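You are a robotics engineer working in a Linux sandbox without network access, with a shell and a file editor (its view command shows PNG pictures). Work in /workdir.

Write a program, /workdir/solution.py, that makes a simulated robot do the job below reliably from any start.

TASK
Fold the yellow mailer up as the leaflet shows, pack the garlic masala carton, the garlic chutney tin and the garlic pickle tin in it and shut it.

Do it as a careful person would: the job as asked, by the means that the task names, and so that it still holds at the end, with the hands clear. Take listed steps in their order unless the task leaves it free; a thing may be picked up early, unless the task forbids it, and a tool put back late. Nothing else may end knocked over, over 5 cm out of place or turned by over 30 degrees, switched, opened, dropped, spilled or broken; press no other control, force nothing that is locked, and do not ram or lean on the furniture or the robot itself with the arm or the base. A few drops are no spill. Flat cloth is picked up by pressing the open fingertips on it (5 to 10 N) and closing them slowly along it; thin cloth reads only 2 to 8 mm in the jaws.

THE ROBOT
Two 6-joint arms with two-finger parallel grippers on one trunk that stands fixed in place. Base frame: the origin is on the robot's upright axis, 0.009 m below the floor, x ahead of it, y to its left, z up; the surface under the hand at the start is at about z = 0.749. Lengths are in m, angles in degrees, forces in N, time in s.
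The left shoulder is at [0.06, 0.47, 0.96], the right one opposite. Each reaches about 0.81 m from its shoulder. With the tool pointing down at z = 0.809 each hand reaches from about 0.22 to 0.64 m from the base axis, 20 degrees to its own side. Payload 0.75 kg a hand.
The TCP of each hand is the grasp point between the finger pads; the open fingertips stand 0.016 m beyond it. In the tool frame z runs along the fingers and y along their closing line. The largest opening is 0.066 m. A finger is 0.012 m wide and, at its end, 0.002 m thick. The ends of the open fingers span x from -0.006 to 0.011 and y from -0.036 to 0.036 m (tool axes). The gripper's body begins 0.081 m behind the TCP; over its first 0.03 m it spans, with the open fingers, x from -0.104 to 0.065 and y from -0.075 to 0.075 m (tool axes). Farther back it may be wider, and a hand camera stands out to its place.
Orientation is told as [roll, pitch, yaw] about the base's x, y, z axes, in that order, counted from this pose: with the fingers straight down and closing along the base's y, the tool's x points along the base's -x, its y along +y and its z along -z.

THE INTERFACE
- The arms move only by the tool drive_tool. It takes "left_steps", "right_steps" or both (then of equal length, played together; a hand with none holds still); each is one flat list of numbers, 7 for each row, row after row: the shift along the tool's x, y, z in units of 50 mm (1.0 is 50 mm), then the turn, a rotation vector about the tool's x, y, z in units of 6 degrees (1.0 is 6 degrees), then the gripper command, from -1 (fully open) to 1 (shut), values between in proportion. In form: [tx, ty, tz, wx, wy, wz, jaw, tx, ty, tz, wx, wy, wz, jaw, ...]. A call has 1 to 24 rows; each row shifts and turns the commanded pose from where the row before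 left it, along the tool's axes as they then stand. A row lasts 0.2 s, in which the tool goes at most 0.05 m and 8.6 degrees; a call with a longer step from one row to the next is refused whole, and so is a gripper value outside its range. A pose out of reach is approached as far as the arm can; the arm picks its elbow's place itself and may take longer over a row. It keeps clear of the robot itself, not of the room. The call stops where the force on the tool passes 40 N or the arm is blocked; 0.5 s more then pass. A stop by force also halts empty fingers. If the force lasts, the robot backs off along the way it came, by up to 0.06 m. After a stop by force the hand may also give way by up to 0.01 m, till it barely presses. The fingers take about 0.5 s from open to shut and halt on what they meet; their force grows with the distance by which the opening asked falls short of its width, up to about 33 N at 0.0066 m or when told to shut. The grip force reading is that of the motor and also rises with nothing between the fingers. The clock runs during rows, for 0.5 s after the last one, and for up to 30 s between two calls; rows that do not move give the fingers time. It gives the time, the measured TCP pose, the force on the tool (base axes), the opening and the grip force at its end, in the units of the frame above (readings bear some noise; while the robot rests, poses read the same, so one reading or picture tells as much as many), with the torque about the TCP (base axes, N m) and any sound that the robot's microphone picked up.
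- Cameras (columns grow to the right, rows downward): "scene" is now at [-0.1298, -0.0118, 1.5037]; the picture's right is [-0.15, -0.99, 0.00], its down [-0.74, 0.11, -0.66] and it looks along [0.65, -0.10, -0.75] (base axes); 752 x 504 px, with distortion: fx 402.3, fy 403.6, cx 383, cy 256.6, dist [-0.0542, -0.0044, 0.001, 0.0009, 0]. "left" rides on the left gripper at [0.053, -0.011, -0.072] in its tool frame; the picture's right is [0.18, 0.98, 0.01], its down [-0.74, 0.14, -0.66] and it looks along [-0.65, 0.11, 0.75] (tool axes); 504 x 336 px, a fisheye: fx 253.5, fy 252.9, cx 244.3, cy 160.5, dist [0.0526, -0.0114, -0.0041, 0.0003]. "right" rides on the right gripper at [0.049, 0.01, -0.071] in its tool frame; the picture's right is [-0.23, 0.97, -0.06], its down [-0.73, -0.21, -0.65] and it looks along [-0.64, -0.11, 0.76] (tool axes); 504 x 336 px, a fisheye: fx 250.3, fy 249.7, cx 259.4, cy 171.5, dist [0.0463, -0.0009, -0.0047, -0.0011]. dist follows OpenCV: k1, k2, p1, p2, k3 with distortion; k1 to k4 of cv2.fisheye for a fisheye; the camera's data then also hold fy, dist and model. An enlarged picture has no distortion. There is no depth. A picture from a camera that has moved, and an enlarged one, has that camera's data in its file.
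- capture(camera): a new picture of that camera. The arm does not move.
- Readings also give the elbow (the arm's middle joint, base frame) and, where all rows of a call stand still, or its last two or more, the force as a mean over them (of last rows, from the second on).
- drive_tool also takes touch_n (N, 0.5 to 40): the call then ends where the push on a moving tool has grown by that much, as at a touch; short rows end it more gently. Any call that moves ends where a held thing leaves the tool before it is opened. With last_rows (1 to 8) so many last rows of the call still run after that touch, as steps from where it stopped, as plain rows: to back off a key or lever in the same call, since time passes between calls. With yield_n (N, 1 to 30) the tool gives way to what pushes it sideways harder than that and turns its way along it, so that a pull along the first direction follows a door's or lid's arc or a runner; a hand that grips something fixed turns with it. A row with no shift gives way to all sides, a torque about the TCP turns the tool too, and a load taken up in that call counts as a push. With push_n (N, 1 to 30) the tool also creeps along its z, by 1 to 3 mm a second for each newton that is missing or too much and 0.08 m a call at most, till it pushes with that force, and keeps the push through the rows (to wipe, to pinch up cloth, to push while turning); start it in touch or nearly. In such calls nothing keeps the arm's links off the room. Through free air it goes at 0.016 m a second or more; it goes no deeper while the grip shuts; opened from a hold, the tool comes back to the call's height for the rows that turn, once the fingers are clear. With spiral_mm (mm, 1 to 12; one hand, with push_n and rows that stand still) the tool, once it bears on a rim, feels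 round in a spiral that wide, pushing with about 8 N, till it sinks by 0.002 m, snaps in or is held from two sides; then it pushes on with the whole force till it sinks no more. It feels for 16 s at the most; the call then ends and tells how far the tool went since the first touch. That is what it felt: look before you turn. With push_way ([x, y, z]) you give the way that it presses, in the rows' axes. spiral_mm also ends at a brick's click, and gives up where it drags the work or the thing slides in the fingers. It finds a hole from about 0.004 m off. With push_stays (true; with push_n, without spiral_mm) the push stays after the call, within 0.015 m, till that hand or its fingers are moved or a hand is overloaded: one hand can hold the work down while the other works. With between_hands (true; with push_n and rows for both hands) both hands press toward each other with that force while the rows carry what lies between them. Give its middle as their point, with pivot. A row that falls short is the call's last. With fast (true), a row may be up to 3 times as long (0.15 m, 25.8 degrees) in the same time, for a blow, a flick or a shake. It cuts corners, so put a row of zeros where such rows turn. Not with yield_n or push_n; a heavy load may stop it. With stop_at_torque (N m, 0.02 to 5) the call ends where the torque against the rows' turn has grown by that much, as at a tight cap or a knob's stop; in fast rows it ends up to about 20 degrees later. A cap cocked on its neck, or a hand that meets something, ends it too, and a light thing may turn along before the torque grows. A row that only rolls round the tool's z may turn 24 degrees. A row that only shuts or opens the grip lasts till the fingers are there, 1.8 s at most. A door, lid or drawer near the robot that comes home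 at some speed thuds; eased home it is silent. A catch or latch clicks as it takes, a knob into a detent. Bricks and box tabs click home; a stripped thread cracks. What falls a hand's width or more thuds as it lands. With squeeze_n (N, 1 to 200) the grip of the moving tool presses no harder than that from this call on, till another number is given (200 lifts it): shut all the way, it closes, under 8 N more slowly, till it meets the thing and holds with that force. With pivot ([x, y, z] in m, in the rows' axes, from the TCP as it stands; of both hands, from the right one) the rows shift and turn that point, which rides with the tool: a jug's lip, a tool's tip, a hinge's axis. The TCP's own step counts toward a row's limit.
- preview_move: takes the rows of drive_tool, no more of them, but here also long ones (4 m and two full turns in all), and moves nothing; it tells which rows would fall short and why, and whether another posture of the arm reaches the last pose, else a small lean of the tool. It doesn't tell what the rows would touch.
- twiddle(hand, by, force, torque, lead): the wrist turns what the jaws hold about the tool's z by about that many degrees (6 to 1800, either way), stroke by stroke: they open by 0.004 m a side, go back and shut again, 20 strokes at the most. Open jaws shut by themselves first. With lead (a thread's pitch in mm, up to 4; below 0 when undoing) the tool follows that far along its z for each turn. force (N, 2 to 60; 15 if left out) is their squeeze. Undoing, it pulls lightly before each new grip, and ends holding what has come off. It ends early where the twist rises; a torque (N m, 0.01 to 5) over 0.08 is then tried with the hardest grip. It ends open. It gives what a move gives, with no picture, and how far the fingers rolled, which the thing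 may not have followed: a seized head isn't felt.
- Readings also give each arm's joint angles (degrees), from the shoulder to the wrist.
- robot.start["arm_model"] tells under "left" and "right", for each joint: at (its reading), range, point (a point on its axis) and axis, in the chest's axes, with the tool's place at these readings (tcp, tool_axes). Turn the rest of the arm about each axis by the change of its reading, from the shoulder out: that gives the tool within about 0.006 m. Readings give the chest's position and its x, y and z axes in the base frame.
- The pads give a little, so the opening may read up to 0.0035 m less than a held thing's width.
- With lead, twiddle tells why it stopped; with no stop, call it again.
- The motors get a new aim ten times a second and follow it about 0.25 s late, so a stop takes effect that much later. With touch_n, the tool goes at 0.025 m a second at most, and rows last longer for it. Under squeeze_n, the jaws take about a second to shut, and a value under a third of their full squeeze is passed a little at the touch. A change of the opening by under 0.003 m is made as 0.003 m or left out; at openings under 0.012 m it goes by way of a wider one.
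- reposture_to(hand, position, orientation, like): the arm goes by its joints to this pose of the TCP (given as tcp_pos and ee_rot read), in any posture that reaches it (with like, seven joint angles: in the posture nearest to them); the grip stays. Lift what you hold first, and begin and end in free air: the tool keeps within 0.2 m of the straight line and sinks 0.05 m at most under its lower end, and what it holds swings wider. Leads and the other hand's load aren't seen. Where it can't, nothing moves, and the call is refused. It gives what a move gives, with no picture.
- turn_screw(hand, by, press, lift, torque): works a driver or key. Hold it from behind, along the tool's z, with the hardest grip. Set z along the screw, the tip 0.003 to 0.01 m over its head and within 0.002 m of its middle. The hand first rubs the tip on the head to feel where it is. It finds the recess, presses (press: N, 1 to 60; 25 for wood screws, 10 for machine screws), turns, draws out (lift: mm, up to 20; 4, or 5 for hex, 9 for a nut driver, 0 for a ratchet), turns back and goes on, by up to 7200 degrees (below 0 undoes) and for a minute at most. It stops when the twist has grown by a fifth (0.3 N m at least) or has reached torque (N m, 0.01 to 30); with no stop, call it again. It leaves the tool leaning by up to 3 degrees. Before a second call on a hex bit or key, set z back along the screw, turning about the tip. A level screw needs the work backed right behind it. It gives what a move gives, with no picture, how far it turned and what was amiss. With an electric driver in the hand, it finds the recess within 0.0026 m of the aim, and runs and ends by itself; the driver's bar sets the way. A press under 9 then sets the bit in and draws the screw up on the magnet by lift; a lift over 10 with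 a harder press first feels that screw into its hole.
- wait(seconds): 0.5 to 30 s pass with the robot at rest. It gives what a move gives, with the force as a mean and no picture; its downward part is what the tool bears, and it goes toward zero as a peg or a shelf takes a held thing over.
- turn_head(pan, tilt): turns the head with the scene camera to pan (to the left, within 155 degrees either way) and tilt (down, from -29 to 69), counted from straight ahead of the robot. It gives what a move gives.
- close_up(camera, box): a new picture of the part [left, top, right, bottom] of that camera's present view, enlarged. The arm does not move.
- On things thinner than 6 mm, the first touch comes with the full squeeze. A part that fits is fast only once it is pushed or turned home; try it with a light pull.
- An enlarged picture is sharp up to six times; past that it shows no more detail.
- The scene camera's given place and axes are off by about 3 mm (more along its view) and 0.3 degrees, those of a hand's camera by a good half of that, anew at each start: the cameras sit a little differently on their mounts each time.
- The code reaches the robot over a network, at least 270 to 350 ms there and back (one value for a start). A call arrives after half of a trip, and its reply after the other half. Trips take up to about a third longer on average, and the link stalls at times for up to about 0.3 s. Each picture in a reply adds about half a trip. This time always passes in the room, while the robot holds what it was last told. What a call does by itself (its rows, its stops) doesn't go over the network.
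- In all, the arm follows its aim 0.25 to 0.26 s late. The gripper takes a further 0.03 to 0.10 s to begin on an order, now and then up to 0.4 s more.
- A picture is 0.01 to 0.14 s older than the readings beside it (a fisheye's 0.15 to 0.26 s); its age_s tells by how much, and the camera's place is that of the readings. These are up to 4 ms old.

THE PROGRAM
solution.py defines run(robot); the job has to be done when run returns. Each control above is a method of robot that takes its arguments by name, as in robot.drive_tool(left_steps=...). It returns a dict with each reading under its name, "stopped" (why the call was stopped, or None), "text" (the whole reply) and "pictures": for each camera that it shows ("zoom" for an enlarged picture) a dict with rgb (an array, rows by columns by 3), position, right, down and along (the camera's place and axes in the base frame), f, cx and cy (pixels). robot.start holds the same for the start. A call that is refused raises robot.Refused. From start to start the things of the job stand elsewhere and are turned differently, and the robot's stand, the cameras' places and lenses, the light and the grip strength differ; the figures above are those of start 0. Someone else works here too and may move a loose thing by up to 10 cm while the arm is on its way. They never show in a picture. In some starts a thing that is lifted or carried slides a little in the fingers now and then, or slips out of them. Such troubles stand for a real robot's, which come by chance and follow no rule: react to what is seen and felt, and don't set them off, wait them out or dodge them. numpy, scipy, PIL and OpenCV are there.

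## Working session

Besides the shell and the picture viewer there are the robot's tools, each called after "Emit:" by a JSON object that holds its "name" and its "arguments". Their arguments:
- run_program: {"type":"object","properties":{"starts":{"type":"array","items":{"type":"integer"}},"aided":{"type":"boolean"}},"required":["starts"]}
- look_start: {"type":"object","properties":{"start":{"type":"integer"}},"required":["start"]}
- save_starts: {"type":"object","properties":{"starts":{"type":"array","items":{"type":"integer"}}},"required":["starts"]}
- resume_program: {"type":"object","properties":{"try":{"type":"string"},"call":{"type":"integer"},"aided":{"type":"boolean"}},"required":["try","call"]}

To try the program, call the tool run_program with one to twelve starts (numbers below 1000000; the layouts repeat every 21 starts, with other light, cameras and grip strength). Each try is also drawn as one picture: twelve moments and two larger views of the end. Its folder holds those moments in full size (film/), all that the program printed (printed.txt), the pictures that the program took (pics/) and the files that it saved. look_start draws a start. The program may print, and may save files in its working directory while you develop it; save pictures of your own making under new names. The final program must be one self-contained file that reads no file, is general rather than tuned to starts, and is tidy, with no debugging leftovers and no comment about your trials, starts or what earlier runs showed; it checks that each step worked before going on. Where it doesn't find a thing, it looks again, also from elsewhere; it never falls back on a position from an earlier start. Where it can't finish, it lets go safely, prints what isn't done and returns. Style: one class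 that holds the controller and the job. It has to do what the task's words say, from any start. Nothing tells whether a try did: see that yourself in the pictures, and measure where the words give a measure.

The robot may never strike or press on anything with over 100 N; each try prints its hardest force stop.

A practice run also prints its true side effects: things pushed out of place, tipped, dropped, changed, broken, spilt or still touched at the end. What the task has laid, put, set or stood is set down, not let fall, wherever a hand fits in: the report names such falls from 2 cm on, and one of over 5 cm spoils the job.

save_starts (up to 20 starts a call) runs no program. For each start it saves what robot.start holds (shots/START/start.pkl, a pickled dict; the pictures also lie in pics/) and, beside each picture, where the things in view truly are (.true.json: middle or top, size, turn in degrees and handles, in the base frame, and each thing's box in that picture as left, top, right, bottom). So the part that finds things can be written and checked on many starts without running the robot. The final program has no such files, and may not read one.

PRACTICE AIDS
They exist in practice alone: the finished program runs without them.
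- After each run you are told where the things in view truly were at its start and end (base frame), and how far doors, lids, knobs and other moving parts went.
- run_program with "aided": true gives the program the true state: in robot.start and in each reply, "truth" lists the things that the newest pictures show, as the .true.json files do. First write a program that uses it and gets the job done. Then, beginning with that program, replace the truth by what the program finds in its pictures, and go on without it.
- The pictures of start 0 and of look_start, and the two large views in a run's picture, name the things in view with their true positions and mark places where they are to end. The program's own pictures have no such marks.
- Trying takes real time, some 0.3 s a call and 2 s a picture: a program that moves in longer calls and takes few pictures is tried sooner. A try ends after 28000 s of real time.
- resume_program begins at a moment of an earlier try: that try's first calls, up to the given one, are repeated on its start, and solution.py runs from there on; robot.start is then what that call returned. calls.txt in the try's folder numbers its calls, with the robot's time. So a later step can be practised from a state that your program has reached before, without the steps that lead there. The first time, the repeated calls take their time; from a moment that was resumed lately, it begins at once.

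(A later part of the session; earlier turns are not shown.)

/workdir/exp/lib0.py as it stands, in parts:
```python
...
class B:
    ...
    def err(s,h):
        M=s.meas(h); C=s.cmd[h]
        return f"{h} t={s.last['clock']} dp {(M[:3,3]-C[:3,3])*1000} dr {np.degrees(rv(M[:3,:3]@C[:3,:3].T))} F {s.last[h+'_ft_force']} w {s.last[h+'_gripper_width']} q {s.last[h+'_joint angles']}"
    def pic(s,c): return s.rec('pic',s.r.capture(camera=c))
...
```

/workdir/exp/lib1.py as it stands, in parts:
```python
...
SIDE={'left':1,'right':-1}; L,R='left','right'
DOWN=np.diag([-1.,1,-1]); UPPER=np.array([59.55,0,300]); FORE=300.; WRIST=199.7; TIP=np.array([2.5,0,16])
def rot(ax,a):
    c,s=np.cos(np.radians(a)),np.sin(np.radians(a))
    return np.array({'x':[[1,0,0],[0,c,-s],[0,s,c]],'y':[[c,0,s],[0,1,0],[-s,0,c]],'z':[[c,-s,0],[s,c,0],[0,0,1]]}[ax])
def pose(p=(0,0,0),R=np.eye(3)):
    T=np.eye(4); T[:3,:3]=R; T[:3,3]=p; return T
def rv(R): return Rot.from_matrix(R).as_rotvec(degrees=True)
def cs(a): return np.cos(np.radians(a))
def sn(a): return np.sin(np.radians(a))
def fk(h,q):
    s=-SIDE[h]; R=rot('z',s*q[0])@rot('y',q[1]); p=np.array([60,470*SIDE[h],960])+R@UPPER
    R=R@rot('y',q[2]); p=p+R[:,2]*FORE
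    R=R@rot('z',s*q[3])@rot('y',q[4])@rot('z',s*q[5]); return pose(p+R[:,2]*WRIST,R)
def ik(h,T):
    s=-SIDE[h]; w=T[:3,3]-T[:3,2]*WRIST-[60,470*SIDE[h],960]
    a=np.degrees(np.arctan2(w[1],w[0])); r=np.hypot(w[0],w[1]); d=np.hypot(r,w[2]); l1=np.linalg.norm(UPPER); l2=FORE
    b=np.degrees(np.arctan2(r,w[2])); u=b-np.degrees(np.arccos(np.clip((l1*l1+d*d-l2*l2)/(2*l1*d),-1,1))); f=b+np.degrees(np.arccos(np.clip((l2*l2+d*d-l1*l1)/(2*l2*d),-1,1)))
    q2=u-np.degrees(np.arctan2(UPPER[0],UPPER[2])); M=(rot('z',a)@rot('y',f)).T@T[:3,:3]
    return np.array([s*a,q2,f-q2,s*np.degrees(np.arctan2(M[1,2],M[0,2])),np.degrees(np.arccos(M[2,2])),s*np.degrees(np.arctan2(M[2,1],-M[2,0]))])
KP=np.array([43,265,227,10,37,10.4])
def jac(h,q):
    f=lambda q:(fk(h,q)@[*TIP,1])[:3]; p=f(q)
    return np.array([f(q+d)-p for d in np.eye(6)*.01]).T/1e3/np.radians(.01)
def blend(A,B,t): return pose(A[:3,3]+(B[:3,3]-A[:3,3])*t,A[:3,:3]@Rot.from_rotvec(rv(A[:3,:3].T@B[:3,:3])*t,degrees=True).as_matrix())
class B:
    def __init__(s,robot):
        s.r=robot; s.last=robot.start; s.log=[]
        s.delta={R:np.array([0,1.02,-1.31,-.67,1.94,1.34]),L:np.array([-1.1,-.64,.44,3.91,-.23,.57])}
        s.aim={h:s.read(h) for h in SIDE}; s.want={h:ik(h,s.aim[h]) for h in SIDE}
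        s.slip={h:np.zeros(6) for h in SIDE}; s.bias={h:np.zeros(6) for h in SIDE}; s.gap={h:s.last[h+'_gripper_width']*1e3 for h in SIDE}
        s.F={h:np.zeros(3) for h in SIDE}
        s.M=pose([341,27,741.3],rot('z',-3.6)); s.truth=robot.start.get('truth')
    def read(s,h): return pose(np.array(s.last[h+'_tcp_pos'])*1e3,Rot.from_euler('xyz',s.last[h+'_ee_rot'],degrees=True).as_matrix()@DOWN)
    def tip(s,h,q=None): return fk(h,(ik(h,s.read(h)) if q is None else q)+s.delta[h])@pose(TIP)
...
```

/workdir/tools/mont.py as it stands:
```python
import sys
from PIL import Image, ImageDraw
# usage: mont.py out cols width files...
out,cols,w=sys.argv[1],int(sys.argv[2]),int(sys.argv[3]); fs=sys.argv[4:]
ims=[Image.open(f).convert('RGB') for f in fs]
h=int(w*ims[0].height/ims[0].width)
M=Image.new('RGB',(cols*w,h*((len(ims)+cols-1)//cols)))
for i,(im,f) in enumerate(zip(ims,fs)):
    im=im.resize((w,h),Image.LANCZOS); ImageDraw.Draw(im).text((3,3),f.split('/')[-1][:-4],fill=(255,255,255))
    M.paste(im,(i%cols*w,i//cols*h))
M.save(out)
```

Emit:
{"name": "resume_program", "arguments": {"try": "016_start3", "call": 26, "aided": true}}

```text
start 3: the program ran to its end; ended at 209 s after 45 calls; force stops 1, the hardest at 40 N; side effects: the hand isn't clear of parcel; picture: runs/017_start3/film.png
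truly, at the start (base frame, m): yellow mailer middle [0.341, 0.027, 0.741], turned -94.0 degrees; garlic masala carton middle [0.335, 0.349, 0.75], turned -116.0 degrees; yellow mailer inside top [0.345, 0.027, 0.743], turned -94.0 degrees; garlic chutney tin middle [0.393, -0.288, 0.749], turned -113.0 degrees; garlic pickle tin middle [0.505, -0.345, 0.751], turned 167.0 degrees; yellow mailer left outer wall middle [0.35, 0.157, 0.741], turned to 0.0 degrees (shut 90.0, open 0.0); yellow mailer left wall top middle [0.353, 0.192, 0.741], turned to 0.0 degrees (shut 90.0, open 0.0); yellow mailer left front ear middle [0.258, 0.156, 0.741], turned to -0.0 degrees (shut 90.0, open 0.0); yellow mailer right inner wall middle [0.328, -0.171, 0.741], turned to 0.0 degrees (shut 90.0, open 0.0); yellow mailer right wall top middle [0.33, -0.137, 0.741], turned to 0.0 degrees (shut 90.0, open 0.0); yellow mailer front wall middle [0.249, 0.034, 0.741], turned to 0.0 degrees (shut 90.0, open 0.0); yellow mailer left back ear middle [0.441, 0.143, 0.741], turned to 0.0 degrees (shut 90.0, open 0.0); yellow mailer right outer wall middle [0.332, -0.102, 0.741], turned to 0.0 degrees (shut 90.0, open 0.0); yellow mailer left inner wall middle [0.355, 0.226, 0.741], turned to 0.0 degrees (shut 90.0, open 0.0); yellow mailer back wall middle [0.434, 0.021, 0.741], turned to -0.0 degrees (shut 90.0, open 0.0); yellow mailer right front ear middle [0.241, -0.089, 0.741], turned to -0.0 degrees (shut 90.0, open 0.0)
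truly, at the end (base frame, m): yellow mailer middle [0.41, 0.082, 0.741], turned -98.0 degrees; garlic masala carton middle [0.335, 0.349, 0.75], turned -116.0 degrees; yellow mailer inside top [0.414, 0.082, 0.743], turned -98.0 degrees; garlic chutney tin middle [0.393, -0.288, 0.749], turned -113.0 degrees; garlic pickle tin middle [0.505, -0.345, 0.751], turned 167.0 degrees; yellow mailer left outer wall middle [0.428, 0.211, 0.741], turned to 0.0 degrees (shut 90.0, open 0.0); yellow mailer back wall middle [0.503, 0.07, 0.741], turned to -0.0 degrees (shut 90.0, open 0.0); yellow mailer front wall middle [0.318, 0.094, 0.741], turned to 0.0 degrees (shut 90.0, open 0.0); yellow mailer right outer wall middle [0.397, -0.019, 0.773], turned to 82.9 degrees (shut 90.0, open 0.0); yellow mailer right wall top middle [0.396, -0.023, 0.807], turned to 3.1 degrees (shut 90.0, open 0.0); yellow mailer left wall top middle [0.432, 0.245, 0.741], turned to 0.0 degrees (shut 90.0, open 0.0); yellow mailer left front ear middle [0.336, 0.216, 0.742], turned to 0.5 degrees (shut 90.0, open 0.0); yellow mailer right back ear middle [0.485, -0.051, 0.742], turned to 0.2 degrees (shut 90.0, open 0.0); yellow mailer right front ear middle [0.303, -0.027, 0.742], turned to 0.4 degrees (shut 90.0, open 0.0); yellow mailer right inner wall middle [0.397, -0.015, 0.841], turned to 19.5 degrees (shut 90.0, open 0.0); yellow mailer left inner wall middle [0.437, 0.279, 0.741], turned to -0.0 degrees (shut 90.0, open 0.0)
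truly, parts that move: yellow mailer left outer wall turns from 90 (shut) to 0 (open) degrees: 0 at the start, 0 to 0.3 on the way, 0 at the end; yellow mailer left wall top turns from 90 (shut) to 0 (open) degrees: 0 at the start, 0 to 0 on the way, 0 at the end; yellow mailer left front ear turns from 90 (shut) to 0 (open) degrees: -0 at the start, -0 to 0.6 on the way, 0.5 at the end; yellow mailer right inner wall turns from 90 (shut) to 0 (open) degrees: 0 at the start, 0 to 33.6 on the way, 19.5 at the end; yellow mailer right wall top turns from 90 (shut) to 0 (open) degrees: 0 at the start, 0 to 11.9 on the way, 3.1 at the end; yellow mailer front wall turns from 90 (shut) to 0 (open) degrees: 0 at the start, 0 to 0.1 on the way, 0 at the end; yellow mailer left back ear turns from 90 (shut) to 0 (open) degrees: 0 at the start, 0 to 0.1 on the way, 0.1 at the end; yellow mailer right outer wall turns from 90 (shut) to 0 (open) degrees: 0 at the start, 0 to 142.5 on the way, 82.9 at the end
s t47.9 r[ -7.8 -98.3 51.6]e[0. 0. 0.] M[ 0. 0. -0.] y-6 t0 riw20 row92 rwt3
wait30 80.4 [92.6, 3.4, 19.8] [ -8.2 -97.9  51.7]
back 82.5 [52.3, 3.4, 19.8] [  -0.  -145.5    2.4]
wait10 93.5 [52.3, 3.4, 19.8] [   0.  -145.6    2.1]
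push 95.6 [88.3, 3.4, 19.8] [  -1.7 -101.5   43.1]
back 97.6 [52.3, 3.4, 19.8] [  -1.2 -146.8    2.2]
push 99.8 [88.8, 3.4, 19.7] [  -0.8 -101.    45.2]
back 101.9 [52.3, 3.4, 19.7] [  -1.2 -145.8    3. ]
push 103.9 [88.3, 3.4, 19.7] [  -0.7 -101.7   43.9]
back 106.0 [52.3, 3.4, 19.7] [  -1.5 -145.5    2.2]
held t113.6 l[ 6.6 75.1 7.2]e[6.6 0.1 3.2] r[ -1.4 -145.4 2.4]e[-1.4 5.9 1.6] M[-5. 4. -0.] y-6 t0 riw20 row52 rwt3
push130 118.3 [123.7, 3.4, 19.7] [ -1.3 -69.8  36.8]
p t118.3 l[ 6.6 75.1 7.3]e[6.6 0.1 3.3] r[ -1.3 -69.8 36.8]e[-1.3 2.4 0. ] M[-5. 4. -0.] y-6 t0 riw20 row124 rwt3
back 123.2 [63.8, 3.3, 19.7] [  -0.7 -146.1    2.3]
push150 128.1 [141.4, 3.3, 19.7] [ -2.  -59.6  27.3]
p t128.1 l[ 6.7 75.4 7.2]e[6.7 0.4 3.2] r[ -2. -59.6 27.3]e[-2. 1.3 2.4] M[-5. 5. -0.] y-6 t0 riw20 row141 rwt3
back 133.9 [75.8, 3.3, 19.7] [  -2.4 -146.7    2.3]
push165 139.1 [142.5, 3.3, 19.6] [  2.1 -54.4  27.3]
p t139.1 l[ 8.7 79.1 7.1]e[8.7 4.1 3.1] r[ 2.1 -54.4 27.3]e[ 2.1 1.2 13.6] M[-2. 9. -0.] y-5 t0 riw20 row142 rwt3
back 144.8 [80.9, 3.3, 19.6] [  -0.4 -146.8    2.8]
  ! ['stops so far: 1, the hardest at 40 N', 'stopped in row 11 (right hand): the force on the tool passed its limit at 40 N (the readings are from after the stop); the commanded pose is now the measured one']
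push178 150.3 [141.4, 3.2, 19.6] [  4.2 -52.   27.8]
p t150.3 l[10.8 82.3 7.5]e[10.8 7.3 3.5] r[ 4.2 -52. 27.8]e[0. 0. 0.] M[ 3. 13. -0.] y-4 t0 lfe1 riw20 row141 rwt3
  ! ['stops so far: 1, the hardest at 40 N']
  ! ['stops so far: 1, the hardest at 40 N']
back 156.4 [82.9, 3.2, 19.5] [  -1.7 -147.5    2.6]
wait20 177.2 [82.9, 3.1, 19.5] [  -1.6 -147.5    2.6]
  ! ['stops so far: 1, the hardest at 40 N']
  ! ['stops so far: 1, the hardest at 40 N']
push 182.4 [100.2, 3.1, 19.5] [  0.8 -52.    4.5]
wait20 203.3 [100.1, 3.1, 19.5] [  1.1 -52.1   4.3]
  ! ['stops so far: 1, the hardest at 40 N']
  ! ['stops so far: 1, the hardest at 40 N']
back 208.5 [82.9, 3.1, 19.5] [  -2.3 -148.2    2.4]
end t208.5 l[11.6 82.3 8.1]e[11.6 7.3 4.1] r[ -2.3 -148.2 2.4]e[-2.3 3.1 1.6] M[ 3. 54. -0.] y-8 t0 riw20 row83 rwt3
```

```bash
cd /workdir
python - <<'E'
import pickle,json,numpy as np
s=pickle.load(open('shots/3/start.pkl','rb'))
for h in('left','right'):
    m=s['arm_model'][h]; print(h,[ (j['range']) for j in (m['joints'] if 'joints' in m else [])] or m.keys())
for n in range(20):
    T={}
    import glob
    for f in glob.glob(f'shots/{n}/pics/*.true.json'):
        for t in json.load(open(f))['things']: T[t['name']]=t
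    m=T['yellow mailer']; c=np.array(m['centre'][:2])*1e3; a=np.radians(m['yaw']+90); Rm=np.array([[np.cos(a),np.sin(a)],[-np.sin(a),np.cos(a)]])
    o=f"{n:2d} M{c.round().astype(int)} h{m['yaw']+90:.0f}"
    for k,t in sorted(T.items()):
        if not k.startswith('yellow'):
            p=np.array(t['centre'][:2])*1e3; o+=f" {k.split()[1][:4]}{p.round().astype(int)}m{(Rm@(p-c)).round().astype(int)}"
    print(' '.join(o.split()))
E
cat tools/kin.py | head -50
```

```text
left dict_keys(['at', 'range', 'point', 'axis', 'slides', 'tcp', 'tool_axes'])
right dict_keys(['at', 'range', 'point', 'axis', 'slides', 'tcp', 'tool_axes'])
0 M[ 385 -125] h-14 chut[655 153]m[195 335] masa[ 431 -356]m[ 101 -213] pick[ 251 -498]m[ -40 -394]
1 M[330 -29] h2 chut[464 240]m[143 264] masa[ 367 -367]m[ 25 -339] pick[ 583 -153]m[ 249 -133]
2 M[255 16] h5 chut[ 466 -175]m[ 194 -209] masa[ 487 -255]m[ 207 -290] pick[539 352]m[312 310]
3 M[341 27] h-4 chut[ 393 -288]m[ 74 -311] masa[335 349]m[-28 321] pick[ 505 -345]m[ 190 -360]
4 M[305 143] h11 chut[ 572 -171]m[ 202 -359] masa[ 401 -194]m[ 30 -349] pick[368 451]m[121 290]
5 M[ 316 -103] h-18 chut[625 207]m[198 390] masa[ 422 -447]m[ 207 -294] pick[ 241 -396]m[ 19 -302]
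6 M[349 83] h8 chut[398 481]m[104 387] masa[ 600 -141]m[ 217 -257] pick[ 503 -187]m[ 115 -289]
7 M[293 86] h-2 chut[ 511 -147]m[ 226 -225] masa[ 432 -348]m[ 154 -429] pick[346 410]m[ 42 326]
8 M[343 28] h26 chut[ 596 -352]m[ 61 -452] masa[ 637 -146]m[ 188 -285] pick[482 329]m[257 210]
9 M[346 134] h21 chut[ 302 -186]m[-156 -283] masa[ 477 -107]m[ 36 -272] pick[326 477]m[104 327]
10 M[289 17] h5 chut[ 573 -201]m[ 264 -242] masa[392 355]m[132 328] pick[ 437 -209]m[ 128 -238]
11 M[335 18] h36 chut[ 483 -380]m[-114 -409] masa[313 273]m[132 219] pick[ 673 -207]m[ 141 -381]
12 M[ 270 -108] h10 chut[322 317]m[125 410] masa[ 569 -230]m[ 273 -172] pick[ 439 -325]m[ 129 -243]
13 M[239 29] h22 chut[ 678 -166]m[ 334 -345] masa[430 324]m[288 202] pick[ 586 -187]m[ 241 -330]
14 M[278 23] h31 chut[ 212 -271]m[-208 -218] masa[430 392]m[320 238] pick[ 380 -308]m[ -83 -336]
15 M[335 34] h-13 chut[551 315]m[147 322] masa[ 442 -309]m[ 181 -310] pick[ 417 -227]m[ 139 -236]
16 M[307 73] h17 chut[ 460 -211]m[ 63 -316] masa[358 380]m[139 279] pick[ 551 -266]m[ 134 -396]
17 M[250 -4] h18 chut[ 539 -244]m[ 201 -318] masa[499 284]m[326 197] pick[ 416 -357]m[ 49 -387]
18 M[290 -37] h15 chut[ 605 -328]m[ 229 -363] masa[ 579 -212]m[ 234 -244] pick[291 337]m[ 98 361]
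19 M[337 -9] h-4 chut[ 577 -268]m[ 257 -242] masa[586 274]m[229 300] pick[ 426 -250]m[ 106 -234]
import numpy as np
from scipy.spatial.transform import Rotation as Rot
SIDE={'left':1,'right':-1}
def rot(ax,a):
    c,s=np.cos(np.radians(a)),np.sin(np.radians(a))
    return np.array({'x':[[1,0,0],[0,c,-s],[0,s,c]],'y':[[c,0,s],[0,1,0],[-s,0,c]],'z':[[c,-s,0],[s,c,0],[0,0,1]]}[ax])
UP=np.array([0.05955,0,0.3]); L3=0.1997
def fk(h,q,sz=0.9604):
    s=-SIDE[h]; R=rot('z',s*q[0])@rot('y',q[1]); p=np.array([0.0598,0.47*SIDE[h],sz])+R@UP
    R=R@rot('y',q[2]); p=p+R[:,2]*0.3
    R=R@rot('z',s*q[3])@rot('y',q[4])@rot('z',s*q[5]); T=np.eye(4); T[:3,:3]=R; T[:3,3]=p+R[:,2]*L3; return T
def ik(h,T,sz=0.9604):
    s=-SIDE[h]; w=T[:3,3]-T[:3,2]*L3-[0.0598,0.47*SIDE[h],sz]
    a=np.degrees(np.arctan2(w[1],w[0])); r=np.hypot(w[0],w[1]); d=np.hypot(r,w[2]); l1=np.linalg.norm(UP); l2=.3
    b=np.degrees(np.arctan2(r,w[2])); u=b-np.degrees(np.arccos(np.clip((l1*l1+d*d-l2*l2)/(2*l1*d),-1,1))); f=b+np.degrees(np.arccos(np.clip((l2*l2+d*d-l1*l1)/(2*l2*d),-1,1)))
    q2=u-np.degrees(np.arctan2(UP[0],UP[2])); M=(rot('z',a)@rot('y',f)).T@T[:3,:3]
    return np.array([s*a,q2,f-q2,s*np.degrees(np.arctan2(M[1,2],M[0,2])),np.degrees(np.arccos(M[2,2])),s*np.degrees(np.arctan2(M[2,1],-M[2,0]))])
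```

```bash
cd /workdir && python - <<'E'
import pickle,json,numpy as np
s=pickle.load(open('shots/3/start.pkl','rb'))
for h in('left','right'): print(s['arm_model'][h]['range'])
E
python tools/mont.py v/a.png 2 752 shots/13/pics/000_scene.png shots/11/pics/000_scene.png shots/14/pics/000_scene.png shots/5/pics/000_scene.png
```

```text
[[-175.0, 175.0], [-104.0, 70.0], [0.0, 0.0], [2.0, 178.0], [-175.0, 175.0], [-105.0, 126.0], [-175.0, 175.0]]
[[-175.0, 175.0], [-104.0, 70.0], [0.0, 0.0], [2.0, 178.0], [-175.0, 175.0], [-105.0, 126.0], [-175.0, 175.0]]
```

View /workdir/v/a.png

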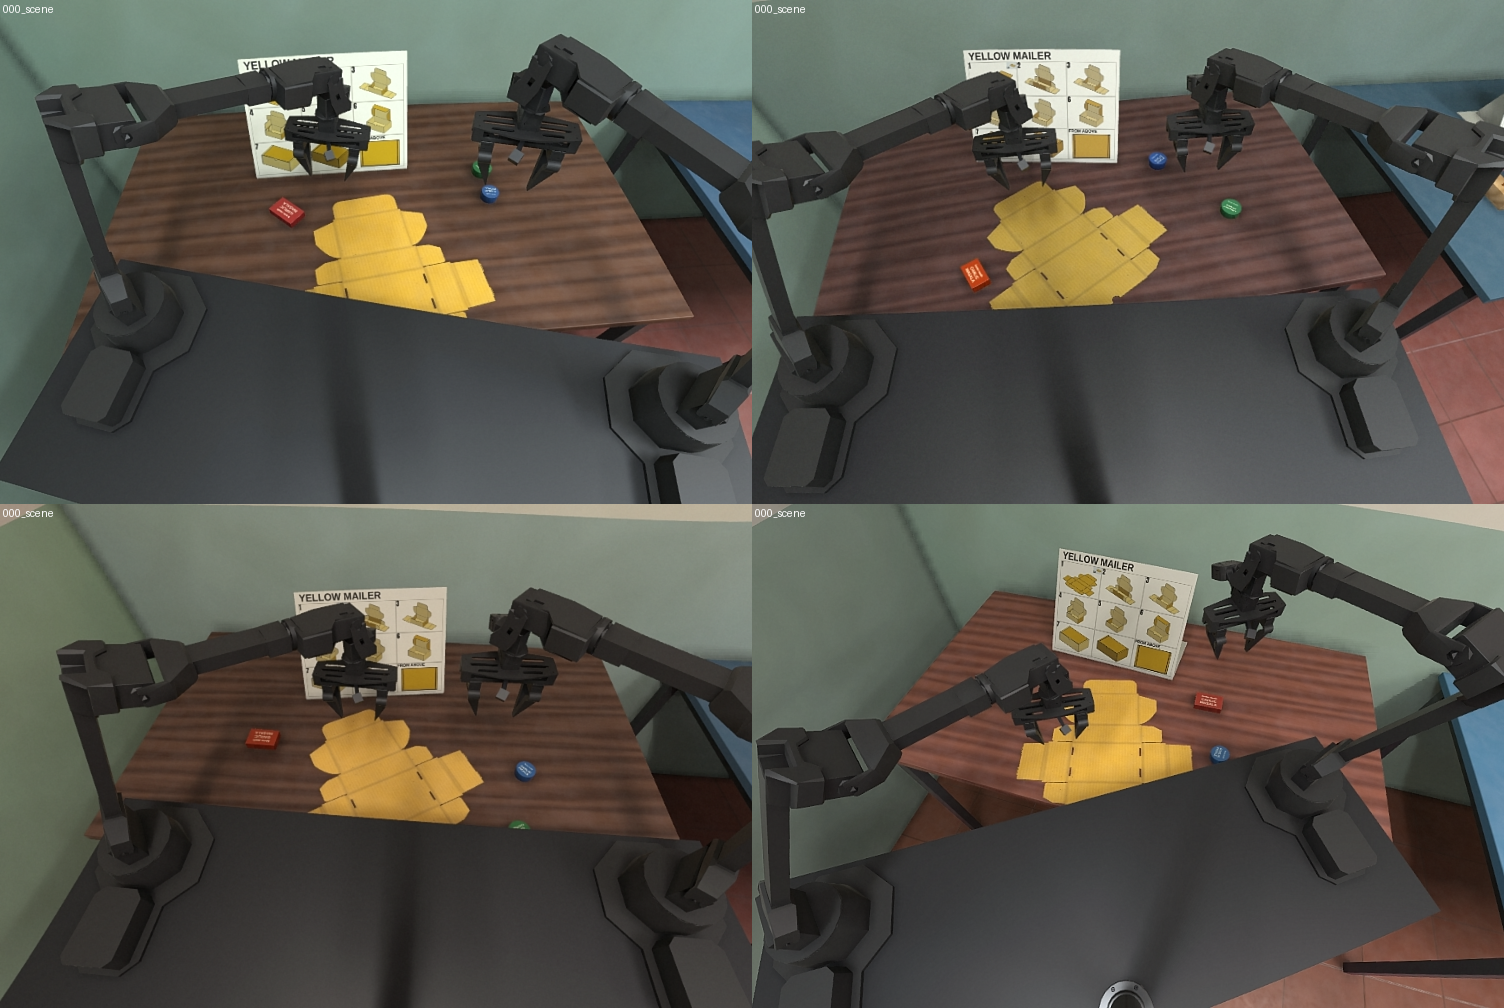

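```bash
cd /workdir && python - <<'E'
s=open('exp/lib1.py').read()
head=s[:s.index('class B:')]
body='''class Counted:
    def __init__(s,r,n): s.r=r; s.n=n; s.start=r.start; s.Refused=r.Refused
    def __getattr__(s,k):
        def f(**kw):
            o=getattr(s.r,k)(**kw); s.n+=1; return o
        return f
STATE=None
class B:
    def __init__(s,robot):
        s.r=Counted(robot,0); s.last=robot.start; s.done=[]; s.A={}
        if STATE:
            s.__dict__.update(pickle.loads(STATE)); s.r.n=s.n; return
        s.delta={R:np.array([0,1.02,-1.31,-.67,1.94,1.34]),L:np.array([-1.1,-.64,.44,3.91,-.23,.57])}
        s.aim={h:s.read(h) for h in SIDE}; s.want={h:ik(h,s.aim[h]) for h in SIDE}
        s.slip={h:np.zeros(6) for h in SIDE}; s.bias={h:np.zeros(6) for h in SIDE}; s.gap={h:s.last[h+'_gripper_width']*1e3 for h in SIDE}
        s.F={h:np.zeros(3) for h in SIDE}; s.cam={k:v for k,v in robot.start['pictures']['scene'].items() if k!='rgb'}
        s.M=pose([341,27,741.3],rot('z',-3.6))
    def mark(s,name):
        s.done.append(name); s.n=s.r.n; d={k:v for k,v in s.__dict__.items() if k!='r'}; d['last']={k:v for k,v in s.last.items() if k not in('pictures','arm_model')}
        pickle.dump(d,open(f'state_{name}.pkl','wb')); print('MARK',name,s.n)
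    def read(s,h): return pose(np.array(s.last[h+'_tcp_pos'])*1e3,Rot.from_euler('xyz',s.last[h+'_ee_rot'],degrees=True).as_matrix()@DOWN)
    def tip(s,h,q=None): return fk(h,(ik(h,s.read(h)) if q is None else q)+s.delta[h])@pose(TIP)
    def at(s,h,p,tilt=0,az=90,spin=0,gap=0,finger=0,F=(0,0,0),M=None):
        M=s.M if M is None else M
        Rm=rot('z',az-90)@rot('x',-tilt)@rot('z',spin)@DOWN; S=np.diag([1,SIDE[h],1,1])
        return M@S@pose(np.array(p,float)-Rm[:,1]*finger*gap/2,Rm)@S,gap,(M@S)[:3,:3]@F
    def up(s,h,dz,gap=None):
        T=s.tip(h,s.want[h]); T[2,3]+=dz; return T,s.gap[h] if gap is None else gap,np.zeros(3)
    def move(s,way,step=25,turn=6,still=0,free=False,**kw):
        rows={h:[] for h in way}; way={h:(w if isinstance(w,list) else [w]) for h,w in way.items()}
        now={h:s.tip(h,s.want[h]) for h in way}
        for k in range(max(map(len,way.values()))):
            tg={h:w[min(k,len(w)-1)] for h,w in way.items()}
            n=int(np.ceil(max(max(np.linalg.norm((T-now[h])[:3,3])/step,np.linalg.norm(rv(now[h][:3,:3].T@T[:3,:3]))/turn,np.linalg.norm(F-s.F[h])/2,.1) for h,(T,g,F) in tg.items())))
            for i in range(1,n+1):
                A={}
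                for h,(T,g,F) in tg.items():
                    q=ik(h,blend(now[h],T,i/n)@pose(-TIP))-s.delta[h]
                    s.slip[h]=np.clip(s.slip[h]+(q-s.want[h])/.08,-1,1); s.want[h]=q
                    load=sn(q[1]+11)+.5*sn(q[1]+q[2]); half=np.array([.15,.2+.5*load,.37,.22,.2,.18]); mid=np.array([0,half[1]-.38,-.05,0,.15,0])
                    A[h]=fk(h,q-mid-s.bias[h]+half*s.slip[h]+np.degrees(jac(h,q).T@(s.F[h]+(F-s.F[h])*i/n)/KP))
                m=int(np.ceil(max(max(np.linalg.norm((A[h]-s.aim[h])[:3,3])/48,np.linalg.norm(rv(s.aim[h][:3,:3].T@A[h][:3,:3]))/8.4,.1) for h in A)))
                for h in A:
                    for j in range(m):
                        N=blend(s.aim[h],A[h],1/(m-j)); D=np.linalg.inv(s.aim[h])@N; s.aim[h]=N
                        rows[h].append([*(D[:3,3]/50),*(rv(D[:3,:3])/6),1-(s.gap[h]+(tg[h][1]-s.gap[h])*i/n)/33])
            for h,(T,g,F) in tg.items(): now[h]=T; s.gap[h]=g; s.F[h]=F
        for h in rows: rows[h]+=[[0]*6+rows[h][-1][6:]]*still
        for i in range(0,len(rows[h]),24):
            s.last=r=s.r.drive_tool(**{h+'_steps':[float(x) for row in rows[h][i:i+24] for x in row] for h in rows},**kw)
            extra=[l[:170] for l in r['text'].split('\\n') if l and not l.startswith(('left_','right_','clock','chest','head','stops so')) and 'joints allow' not in l]
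            if extra: print('  !',extra)
            if r['stopped'] or 'out of reach' in r['text']:
                for h in rows: s.aim[h]=s.read(h); s.want[h]=ik(h,s.aim[h]); s.F[h]=np.zeros(3)
                return False
        if free:
            for h in rows: s.bias[h]+=.7*(ik(h,s.read(h))-s.want[h])
        return True
    def wait(s,t): s.last=s.r.wait(seconds=t)
    def rep(s,tag,pic=False,hands=SIDE):
        r=s.last
        if pic:
            c=s.cam
            d=(s.M@[20,0,50,1])[:3]/1e3-c['position']; u=c['cx']+c['f']*(d@c['right'])/(d@c['along']); v=c['cy']+c['f']*(d@c['down'])/(d@c['along'])
            r=s.r.close_up(camera='scene',box=[int(u-114),int(v-76),int(u+114),int(v+76)]) if pic==1 else s.r.capture(camera=pic)
        o=f"{tag} #{s.r.n}"
        for h in hands:
            p=(np.linalg.inv(s.M)@s.tip(h))[:3,3]; w=(np.linalg.inv(s.M)@s.tip(h,s.want[h]))[:3,3]
            o+=f" {h[0]}e{(p-w)*[1,SIDE[h],1]}"
        for t in sorted(r.get('truth',[]),key=lambda t:t['name']):
            if t['name']=='yellow mailer': o+=f" M{(np.linalg.inv(s.M)@[*np.array(t['centre'])*1e3,1])[:3].round().astype(int)} y{t['yaw']+90:.0f}"+(f" t{t['tilt']}" if t['tilt'] else '')
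            elif 'now' in t:
                k=''.join(w[0] for w in t['name'].split()[2:]); s.A[k]=t['now']
                if abs(t['now'])>.9: o+=f" {k}{t['now']:.0f}"
        print(' '.join(o.split()))
    def sync(b):
        b.T={t['name']:t for t in b.r.capture(camera='scene')['truth']}
        t=b.T.get('yellow mailer')
        if t: b.M=pose([*np.array(t['centre'][:2])*1e3,741.3],rot('z',t['yaw']+90))
def run(robot):
    b=B(robot)
    for f in STEPS:
        if f.__name__ not in b.done: f(b); b.mark(f.__name__)
'''
open('exp/lib2.py','w').write(head+body)
E
cat > tools/mk.py <<'E'
"""mk.py exp/eN.py [run mark]: builds solution.py (lib2 + experiment), embeds the saved state, dry-runs it."""
import sys,pickle,os,json,numpy as np,io,contextlib
src=open('/workdir/exp/lib2.py').read()+open(sys.argv[1]).read()
if len(sys.argv)>2:
    st=open(f'/workdir/runs/{sys.argv[2]}/state_{sys.argv[3]}.pkl','rb').read(); src+=f'\nSTATE={st!r}\n'; print('resume',sys.argv[2],'call',pickle.loads(st)['n'])
open('/workdir/solution.py','w').write(src)
G={}; exec(src,G); fk,ik,pose,Rot,DOWN=[G[k] for k in('fk','ik','pose','Rot','DOWN')]
def box(x,y,z,n=4): return np.array(np.meshgrid(np.linspace(*x,n),np.linspace(*y,n+3),np.linspace(*z,n))).reshape(3,-1).T
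BODY=np.vstack([box((-22,30),(-75,75),(-110,-74)),box((42,66),(-22,22),(-95,-70)),box((-110,-60),(-25,25),(-130,-88)),box((-35,35),(-35,35),(-215,-110))])
class Fake:
    Refused=RuntimeError
    def __init__(s):
        s.start=pickle.load(open('/workdir/shots/3/start.pkl','rb')); s.t=0; s.things=json.load(open('/workdir/shots/3/pics/000_scene.true.json'))['things']
    def reply(s):
        b=s.b; o=dict(clock=s.t,text='',stopped=None,truth=[t for t in s.things if 'garlic' in t['name']])
        for h in G['SIDE']:
            T=fk(h,b.want[h]); o[h+'_tcp_pos']=T[:3,3]/1e3; o[h+'_ee_rot']=Rot.from_matrix(T[:3,:3]@DOWN).as_euler('xyz',degrees=True); o[h+'_gripper_width']=b.gap[h]/1e3; o[h+'_ft_force']=[0,0,0]; o[h+'_grasp_force']=0
        return o
    def drive_tool(s,**kw):
        b=s.b; s.__dict__.setdefault('T',dict(s.aim0)); rows={h:np.reshape(kw[h+'_steps'],(-1,7)) for h in G['SIDE'] if h+'_steps' in kw}; W={}
        def w(k,v): W[k]=min(W.get(k,1e9),round(float(v)))
        for i in range(len(next(iter(rows.values())))):
            s.t+=.2; P={}
            for h in G['SIDE']:
                if h in rows: s.T[h]=s.T[h]@pose(rows[h][i,:3]*50,Rot.from_rotvec(rows[h][i,3:6]*6,degrees=True).as_matrix())
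                T=s.T[h] if not b.F[h].any() else fk(h,b.want[h]); q=ik(h,T); T=fk(h,q+b.delta[h]); P[h]=p=BODY@T[:3,:3].T+T[:3,3]
                if h not in rows: continue
                if q[1]>66: w(h+' j2 margin',70-q[1])
                if q[4]<18: w(h+' j5',q[4])
                if q[4]>120: w(h+' j5 margin',126-q[4])
                if max(abs(q[3]),abs(q[5]))>165: w(h+' roll margin',175-max(abs(q[3]),abs(q[5])))
                if p[:,2].min()<752: w(h+' table',p[:,2].min()-740)
                d=np.maximum(p[:,0]-178,p[:,2]-833).min()
                if d<15: w(h+' deck',d)
            d=np.linalg.norm(P['left'][:,None]-P['right'],axis=2).min()
            if d<35: w('hands',d)
        s.t+=.9
        if W: print('   WARN',W)
        return s.reply()
    def wait(s,seconds): s.t+=seconds; return s.reply()
    def capture(s,**k): return s.reply()
    close_up=capture
f=Fake(); B=G['B']; init=B.__init__
def ini(s,r): init(s,r); f.b=s; f.aim0=dict(s.aim)
B.__init__=ini; B.rep=lambda s,tag,*a,**k:print(tag,end=' | '); B.mark=lambda s,n:print('MARK',n); G['DRY']=True
G['run'](f); print('time',round(f.t))
E
cat > exp/e6.py <<'E'
DRY=False
def shift(b,h,name,to,tilt=0):
    t=b.T[name]; p=np.array(t['centre'])*1e3; I=np.eye(4); m=[1,SIDE[h],1]
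    at=lambda p,z,g:b.at(h,[p[0],p[1]*SIDE[h],740+z],spin=-30,gap=g,M=I)
    b.move({h:at(p,90,66)},step=40,free=True); b.move({h:at(p,35,66)},free=True); b.move({h:at(p,4,66)},step=10); b.move({h:at(p,4,0)},still=4,squeeze_n=12)
    b.move({h:[at(p,50,0),at(to,50,0),at(to,10,0),at(to,4,0)]}); b.move({h:at(to,4,66)},still=2); b.move({h:at(to,90,66)})
def drag(b,goal):
    both=lambda z,F=(0,0,0),M=None:{h:b.at(h,[30,75,z],25,spin=-90,F=F,M=M) for h in SIDE}
    b.move(both(70),free=True)
    for k in range(3):
        D=np.linalg.inv(b.M)@goal
        if np.linalg.norm(D[:3,3])<6 and abs(rv(D[:3,:3])[2])<1.5: break
        b.move(both(15),free=True); b.move(both(3),step=4); b.move(both(3,(0,0,-2)))
        b.move(both(3,(0,0,-2),goal),step=6);  b.move({h:b.up(h,17) for h in SIDE},step=6)
        b.sync()
        if DRY: b.M=goal
        print('drag',b.M[:2,3],rv(b.M[:3,:3])[2].round())
def prep(b):
    b.sync(); shift(b,R,'garlic chutney tin',[400,-450]); drag(b,pose([380,0,741.3]))
def other(h): return L if h==R else R
def hold(b,h,p=(0,50),N=10,tilt=30,spin=-90,gap=60):
    at=lambda z,F=0:b.at(h,[*p,z],tilt,spin=spin,gap=gap,F=(0,0,-F))
    b.move({h:[b.up(h,25),at(30),at(15)]},free=True); b.move({h:[at(4),at(4,N)]},step=4)
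def lift(b,h,x,y,r,tilt,N=3,top=45,dn=1.5,step=14):
    at=lambda y,z,F=(0,0,0):b.at(h,[x,y,z],tilt,gap=66,finger=1,F=F)
    b.move({h:[b.up(h,30),at(y+10,45),at(y+10,12)]},free=True)
    b.move({h:[at(y+8,-2),at(y+6,-2,(0,-dn,-dn)),at(y,-2,(0,-dn,-dn)),at(y,-2,(0,-N,-dn))]},step=4); b.rep(f'push {x} t{tilt}',0,[h])
    b.move({h:[at(y-r+r*cs(a),r*sn(a)-2,(0,-N*cs(a),-N*sn(a))) for a in np.linspace(0,top,5)[1:]]},step=step); b.rep(' up',1,[h])
    b.move({h:at(y+10,r*sn(top)+10)},step=10); b.rep(' off',0,[])
def lifts(b):
    hold(b,L)
    lift(b,R,0,228,63,30); lift(b,R,-88,151,56,30); lift(b,R,88,151,56,45); lift(b,R,197,140,53,20)
    b.move({R:b.up(R,50)}); hold(b,R)
    lift(b,L,0,228,63,20); lift(b,L,-88,151,56,20); lift(b,L,88,151,56,30,N=2); lift(b,L,197,140,53,30,N=2)
STEPS=[prep,lifts]
E
python tools/mk.py exp/e6.py
```

```text
   WARN {'hands': 32}
   WARN {'hands': 34}
   WARN {'hands': 34}
   WARN {'hands': 34}
drag [380.   0.] 0.0
MARK prep
   WARN {'hands': 23}
   WARN {'hands': 31}
push 0 t30 |  up |  off | push -88 t30 |  up |  off | push 88 t45 |  up |  off |    WARN {'right j2 margin': 3}
push 197 t20 |    WARN {'right j2 margin': 2}
 up |  off |    WARN {'hands': 11}
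   WARN {'hands': 9}
   WARN {'hands': 11}
push 0 t20 |  up |  off | push -88 t20 |  up |  off | push 88 t30 |  up |  off | push 197 t30 |  up |  off | MARK lifts
time 114
```

```bash
cd /workdir && sed -i 's/def hold(b,h,p=(0,50),N=10,tilt=30/def hold(b,h,p=(0,70),N=10,tilt=40/; s/b.at(h,\[30,75,z\],25/b.at(h,[30,80,z],30/' exp/e6.py && python tools/mk.py exp/e6.py
```

```text
drag [380.   0.] 0.0
MARK prep
push 0 t30 |  up |  off | push -88 t30 |  up |  off | push 88 t45 |  up |  off |    WARN {'right j2 margin': 3}
push 197 t20 |    WARN {'right j2 margin': 2}
 up |  off | push 0 t20 |  up |  off | push -88 t20 |  up |  off | push 88 t30 |  up |  off | push 197 t30 |  up |  off | MARK lifts
time 114
```

Emit:
{"name": "run_program", "arguments": {"starts": [3], "aided": true}}

```text
start 3: the program ran to its end; ended at 137 s after 72 calls; force stops 0; side effects: parcel is still touched; picture: runs/018_start3/film.png
truly, at the start (base frame, m): yellow mailer middle [0.341, 0.027, 0.741], turned -94.0 degrees; garlic masala carton middle [0.335, 0.349, 0.75], turned -116.0 degrees; yellow mailer inside top [0.345, 0.027, 0.743], turned -94.0 degrees; garlic chutney tin middle [0.393, -0.288, 0.749], turned -113.0 degrees; garlic pickle tin middle [0.505, -0.345, 0.751], turned 167.0 degrees; yellow mailer left outer wall middle [0.35, 0.157, 0.741], turned to 0.0 degrees (shut 90.0, open 0.0); yellow mailer left wall top middle [0.353, 0.192, 0.741], turned to 0.0 degrees (shut 90.0, open 0.0); yellow mailer left front ear middle [0.258, 0.156, 0.741], turned to -0.0 degrees (shut 90.0, open 0.0); yellow mailer right inner wall middle [0.328, -0.171, 0.741], turned to 0.0 degrees (shut 90.0, open 0.0); yellow mailer right wall top middle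 [0.33, -0.137, 0.741], turned to 0.0 degrees (shut 90.0, open 0.0); yellow mailer front wall middle [0.249, 0.034, 0.741], turned to 0.0 degrees (shut 90.0, open 0.0); yellow mailer left back ear middle [0.441, 0.143, 0.741], turned to 0.0 degrees (shut 90.0, open 0.0); yellow mailer right outer wall middle [0.332, -0.102, 0.741], turned to 0.0 degrees (shut 90.0, open 0.0); yellow mailer left inner wall middle [0.355, 0.226, 0.741], turned to 0.0 degrees (shut 90.0, open 0.0); yellow mailer back wall middle [0.434, 0.021, 0.741], turned to -0.0 degrees (shut 90.0, open 0.0); yellow mailer right front ear middle [0.241, -0.089, 0.741], turned to -0.0 degrees (shut 90.0, open 0.0)
truly, at the end (base frame, m): yellow mailer middle [0.376, 0.001, 0.741], turned -92.0 degrees; garlic masala carton middle [0.335, 0.349, 0.75], turned -116.0 degrees; yellow mailer inside top [0.38, 0.001, 0.743], turned -92.0 degrees; garlic chutney tin middle [0.399, -0.447, 0.749], turned -112.0 degrees; garlic pickle tin middle [0.505, -0.345, 0.751], turned 167.0 degrees; yellow mailer right outer wall middle [0.37, -0.129, 0.741], turned to 0.0 degrees (shut 90.0, open 0.0); yellow mailer left lid wing middle [0.565, 0.103, 0.741], turned to 0.2 degrees (shut 90.0, open 0.0); yellow mailer right wall top middle [0.369, -0.164, 0.741], turned to 0.4 degrees (shut 90.0, open 0.0); yellow mailer right front ear middle [0.279, -0.118, 0.741], turned to 0.0 degrees (shut 90.0, open 0.0); yellow mailer right back ear middle [0.462, -0.125, 0.741], turned to 0.0 degrees (shut 90.0, open 0.0); yellow mailer right inner wall middle [0.367, -0.198, 0.742], turned to 0.5 degrees (shut 90.0, open 0.0); yellow mailer front wall middle [0.283, 0.005, 0.741], turned to 0.0 degrees (shut 90.0, open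 0.0); yellow mailer back wall middle [0.469, -0.003, 0.741], turned to 0.0 degrees (shut 90.0, open 0.0); yellow mailer left back ear middle [0.472, 0.119, 0.741], turned to 0.0 degrees (shut 90.0, open 0.0); yellow mailer lid middle [0.56, -0.007, 0.741], turned to 0.0 degrees (shut 90.0, open 0.0); yellow mailer tuck flap middle [0.648, -0.011, 0.741], turned to -0.0 degrees (shut 90.0, open 0.0)
truly, parts that move: yellow mailer left outer wall turns from 90 (shut) to 0 (open) degrees: 0 at the start, 0 to 0.2 on the way, 0 at the end; yellow mailer left wall top turns from 90 (shut) to 0 (open) degrees: 0 at the start, 0 to 0.4 on the way, 0.4 at the end; yellow mailer left front ear turns from 90 (shut) to 0 (open) degrees: -0 at the start, -0 to 0.4 on the way, 0.4 at the end; yellow mailer right inner wall turns from 90 (shut) to 0 (open) degrees: 0 at the start, 0 to 0.5 on the way, 0.5 at the end; yellow mailer right wall top turns from 90 (shut) to 0 (open) degrees: 0 at the start, 0 to 0.4 on the way, 0.4 at the end; yellow mailer front wall turns from 90 (shut) to 0 (open) degrees: 0 at the start, 0 to 0 on the way, 0 at the end; yellow mailer left back ear turns from 90 (shut) to 0 (open) degrees: 0 at the start, 0 to 0 on the way, 0 at the end; yellow mailer right outer wall turns from 90 (shut) to 0 (open) degrees: 0 at the start, 0 to 0 on the way, 0 at the end
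drag [369.   4.] -3.0
drag [373.   2.] -3.0
drag [373.   2.] -3.0
MARK prep 27
push 0 t30 #31 re[-1.3 -3.1 0.3] M[0 0 0] y-3
up #33 re[-5.3 -5. -0.7] M[0 0 0] y-3
off #34 M[0 0 0] y-3
push -88 t30 #36 re[2.3 0. 1.1] M[0 0 0] y-3
up #38 re[-2.9 -1.1 -2.7] M[0 0 0] y-3
off #39 M[0 0 0] y-3
push 88 t45 #41 re[ 3.4 -0.7 0.3] M[0 0 0] y-3
up #43 re[-7.9 -6.7 -4.5] M[0 0 0] y-3
off #44 M[0 0 0] y-3
push 197 t20 #46 re[-1.9 -3.2 -1.4] M[1 1 0] y-2
up #48 re[-13.9 -17.7 -3.2] M[2 1 0] y-2
off #49 M[2 1 0] y-2
push 0 t20 #54 le[1. 7.9 2.8] M[2 1 0] y-2
up #56 le[-6.3 -6.1 -2.2] M[2 0 0] y-2
off #57 M[2 0 0] y-2
push -88 t20 #59 le[1.8 6.7 1.5] M[2 0 0] y-2
up #61 le[-3.2 -3.9 -0.8] M[1 0 0] y-1
off #62 M[1 0 0] y-1
push 88 t30 #64 le[2.6 2.8 3.5] M[1 0 0] y-1
up #66 le[-6. -7.3 -2.3] M[ 1 -1 0] y-2
off #67 M[ 1 -1 0] y-2
push 197 t30 #69 le[5. 1. 4.4] M[ 2 -1 0] y-2
up #71 le[ -7.5 -10.2 -5.9] M[ 3 -1 0] y-2
off #72 M[ 3 -1 0] y-2
MARK lifts 72
```

```bash
cd /workdir
sed -i '/^def lift(/,$d' exp/e6.py && cp exp/e6.py exp/base.py && cat exp/base.py > exp/e7.py && cat >> exp/e7.py <<'E'
def earlift(b,h,sx,t0,sq,y=118,top=55,spin=-90):
    def at(y,z,g,t=0,F=0,out=0,x=94):
        T,g,F=b.at(h,[sx*x,y,z],out,spin=spin,gap=g,F=(0,0,-F)); T[:3,:3]=b.M[:3,:3]@rot('y',sx*t)@b.M[:3,:3].T@T[:3,:3]; return T,g,F
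    w=lambda:f"w{b.last[h+'_gripper_width']*1e3:.1f} f{b.last[h+'_grasp_force']}"
    b.move({h:[b.up(h,40),at(y,70,66,t0),at(y,12,66,t0)]},free=True); b.rep(f'pre {sx} {t0} {sq}',h,[h])
    b.move({h:[at(y,0,66,t0),at(y,0,66,t0,3)]},step=4); b.rep(' down',0,[h])
    b.move({h:at(y,0,0,t0,3)},squeeze_n=sq,still=3); b.rep(' shut '+w(),0,[h])
    b.move({h:at(y,-2,0,0,3)}); b.rep(' level '+w(),h,[h])
    r=y-95
    b.move({h:[at(95+r*cs(a),r*sn(a)-2,0,out=-a*.5) for a in np.linspace(0,top,6)[1:]]},step=6); b.rep(' up '+w(),1,[h])
    b.move({h:b.up(h,0,62)},still=2); b.move({h:b.up(h,50)}); b.rep(' off',1,[])
def lifts(b):
    b.move({L:[b.up(L,40),b.at(L,[0,200,80],30,spin=-90)]})
    earlift(b,R,-1,1.5,8); earlift(b,R,1,3,8)
    b.move({R:[b.up(R,40),b.at(R,[0,200,80],30,spin=-90)]}); b.sync()
    earlift(b,L,-1,3,5); earlift(b,L,1,1.5,15)
STEPS=[prep,lifts]
E
python tools/mk.py exp/e7.py 018_start3 prep
```

```text
resume 018_start3 call 27
pre -1 1.5 8 |  down |  shut w0.0 f0 |  level w0.0 f0 |  up w0.0 f0 |  off | pre 1 3 8 |  down |  shut w0.0 f0 |  level w0.0 f0 |    WARN {'right j2 margin': -9}
 up w0.0 f0 |    WARN {'right j2 margin': -9}
   WARN {'right j2 margin': -5}
 off |    WARN {'right j2 margin': -1}
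pre -1 3 5 |  down |  shut w0.0 f0 |  level w0.0 f0 |  up w0.0 f0 |  off | pre 1 1.5 15 |  down |  shut w0.0 f0 |  level w0.0 f0 |    WARN {'left j2 margin': -10}
 up w0.0 f0 |    WARN {'left j2 margin': -10}
   WARN {'left j2 margin': -6}
 off | MARK lifts
time 58
```

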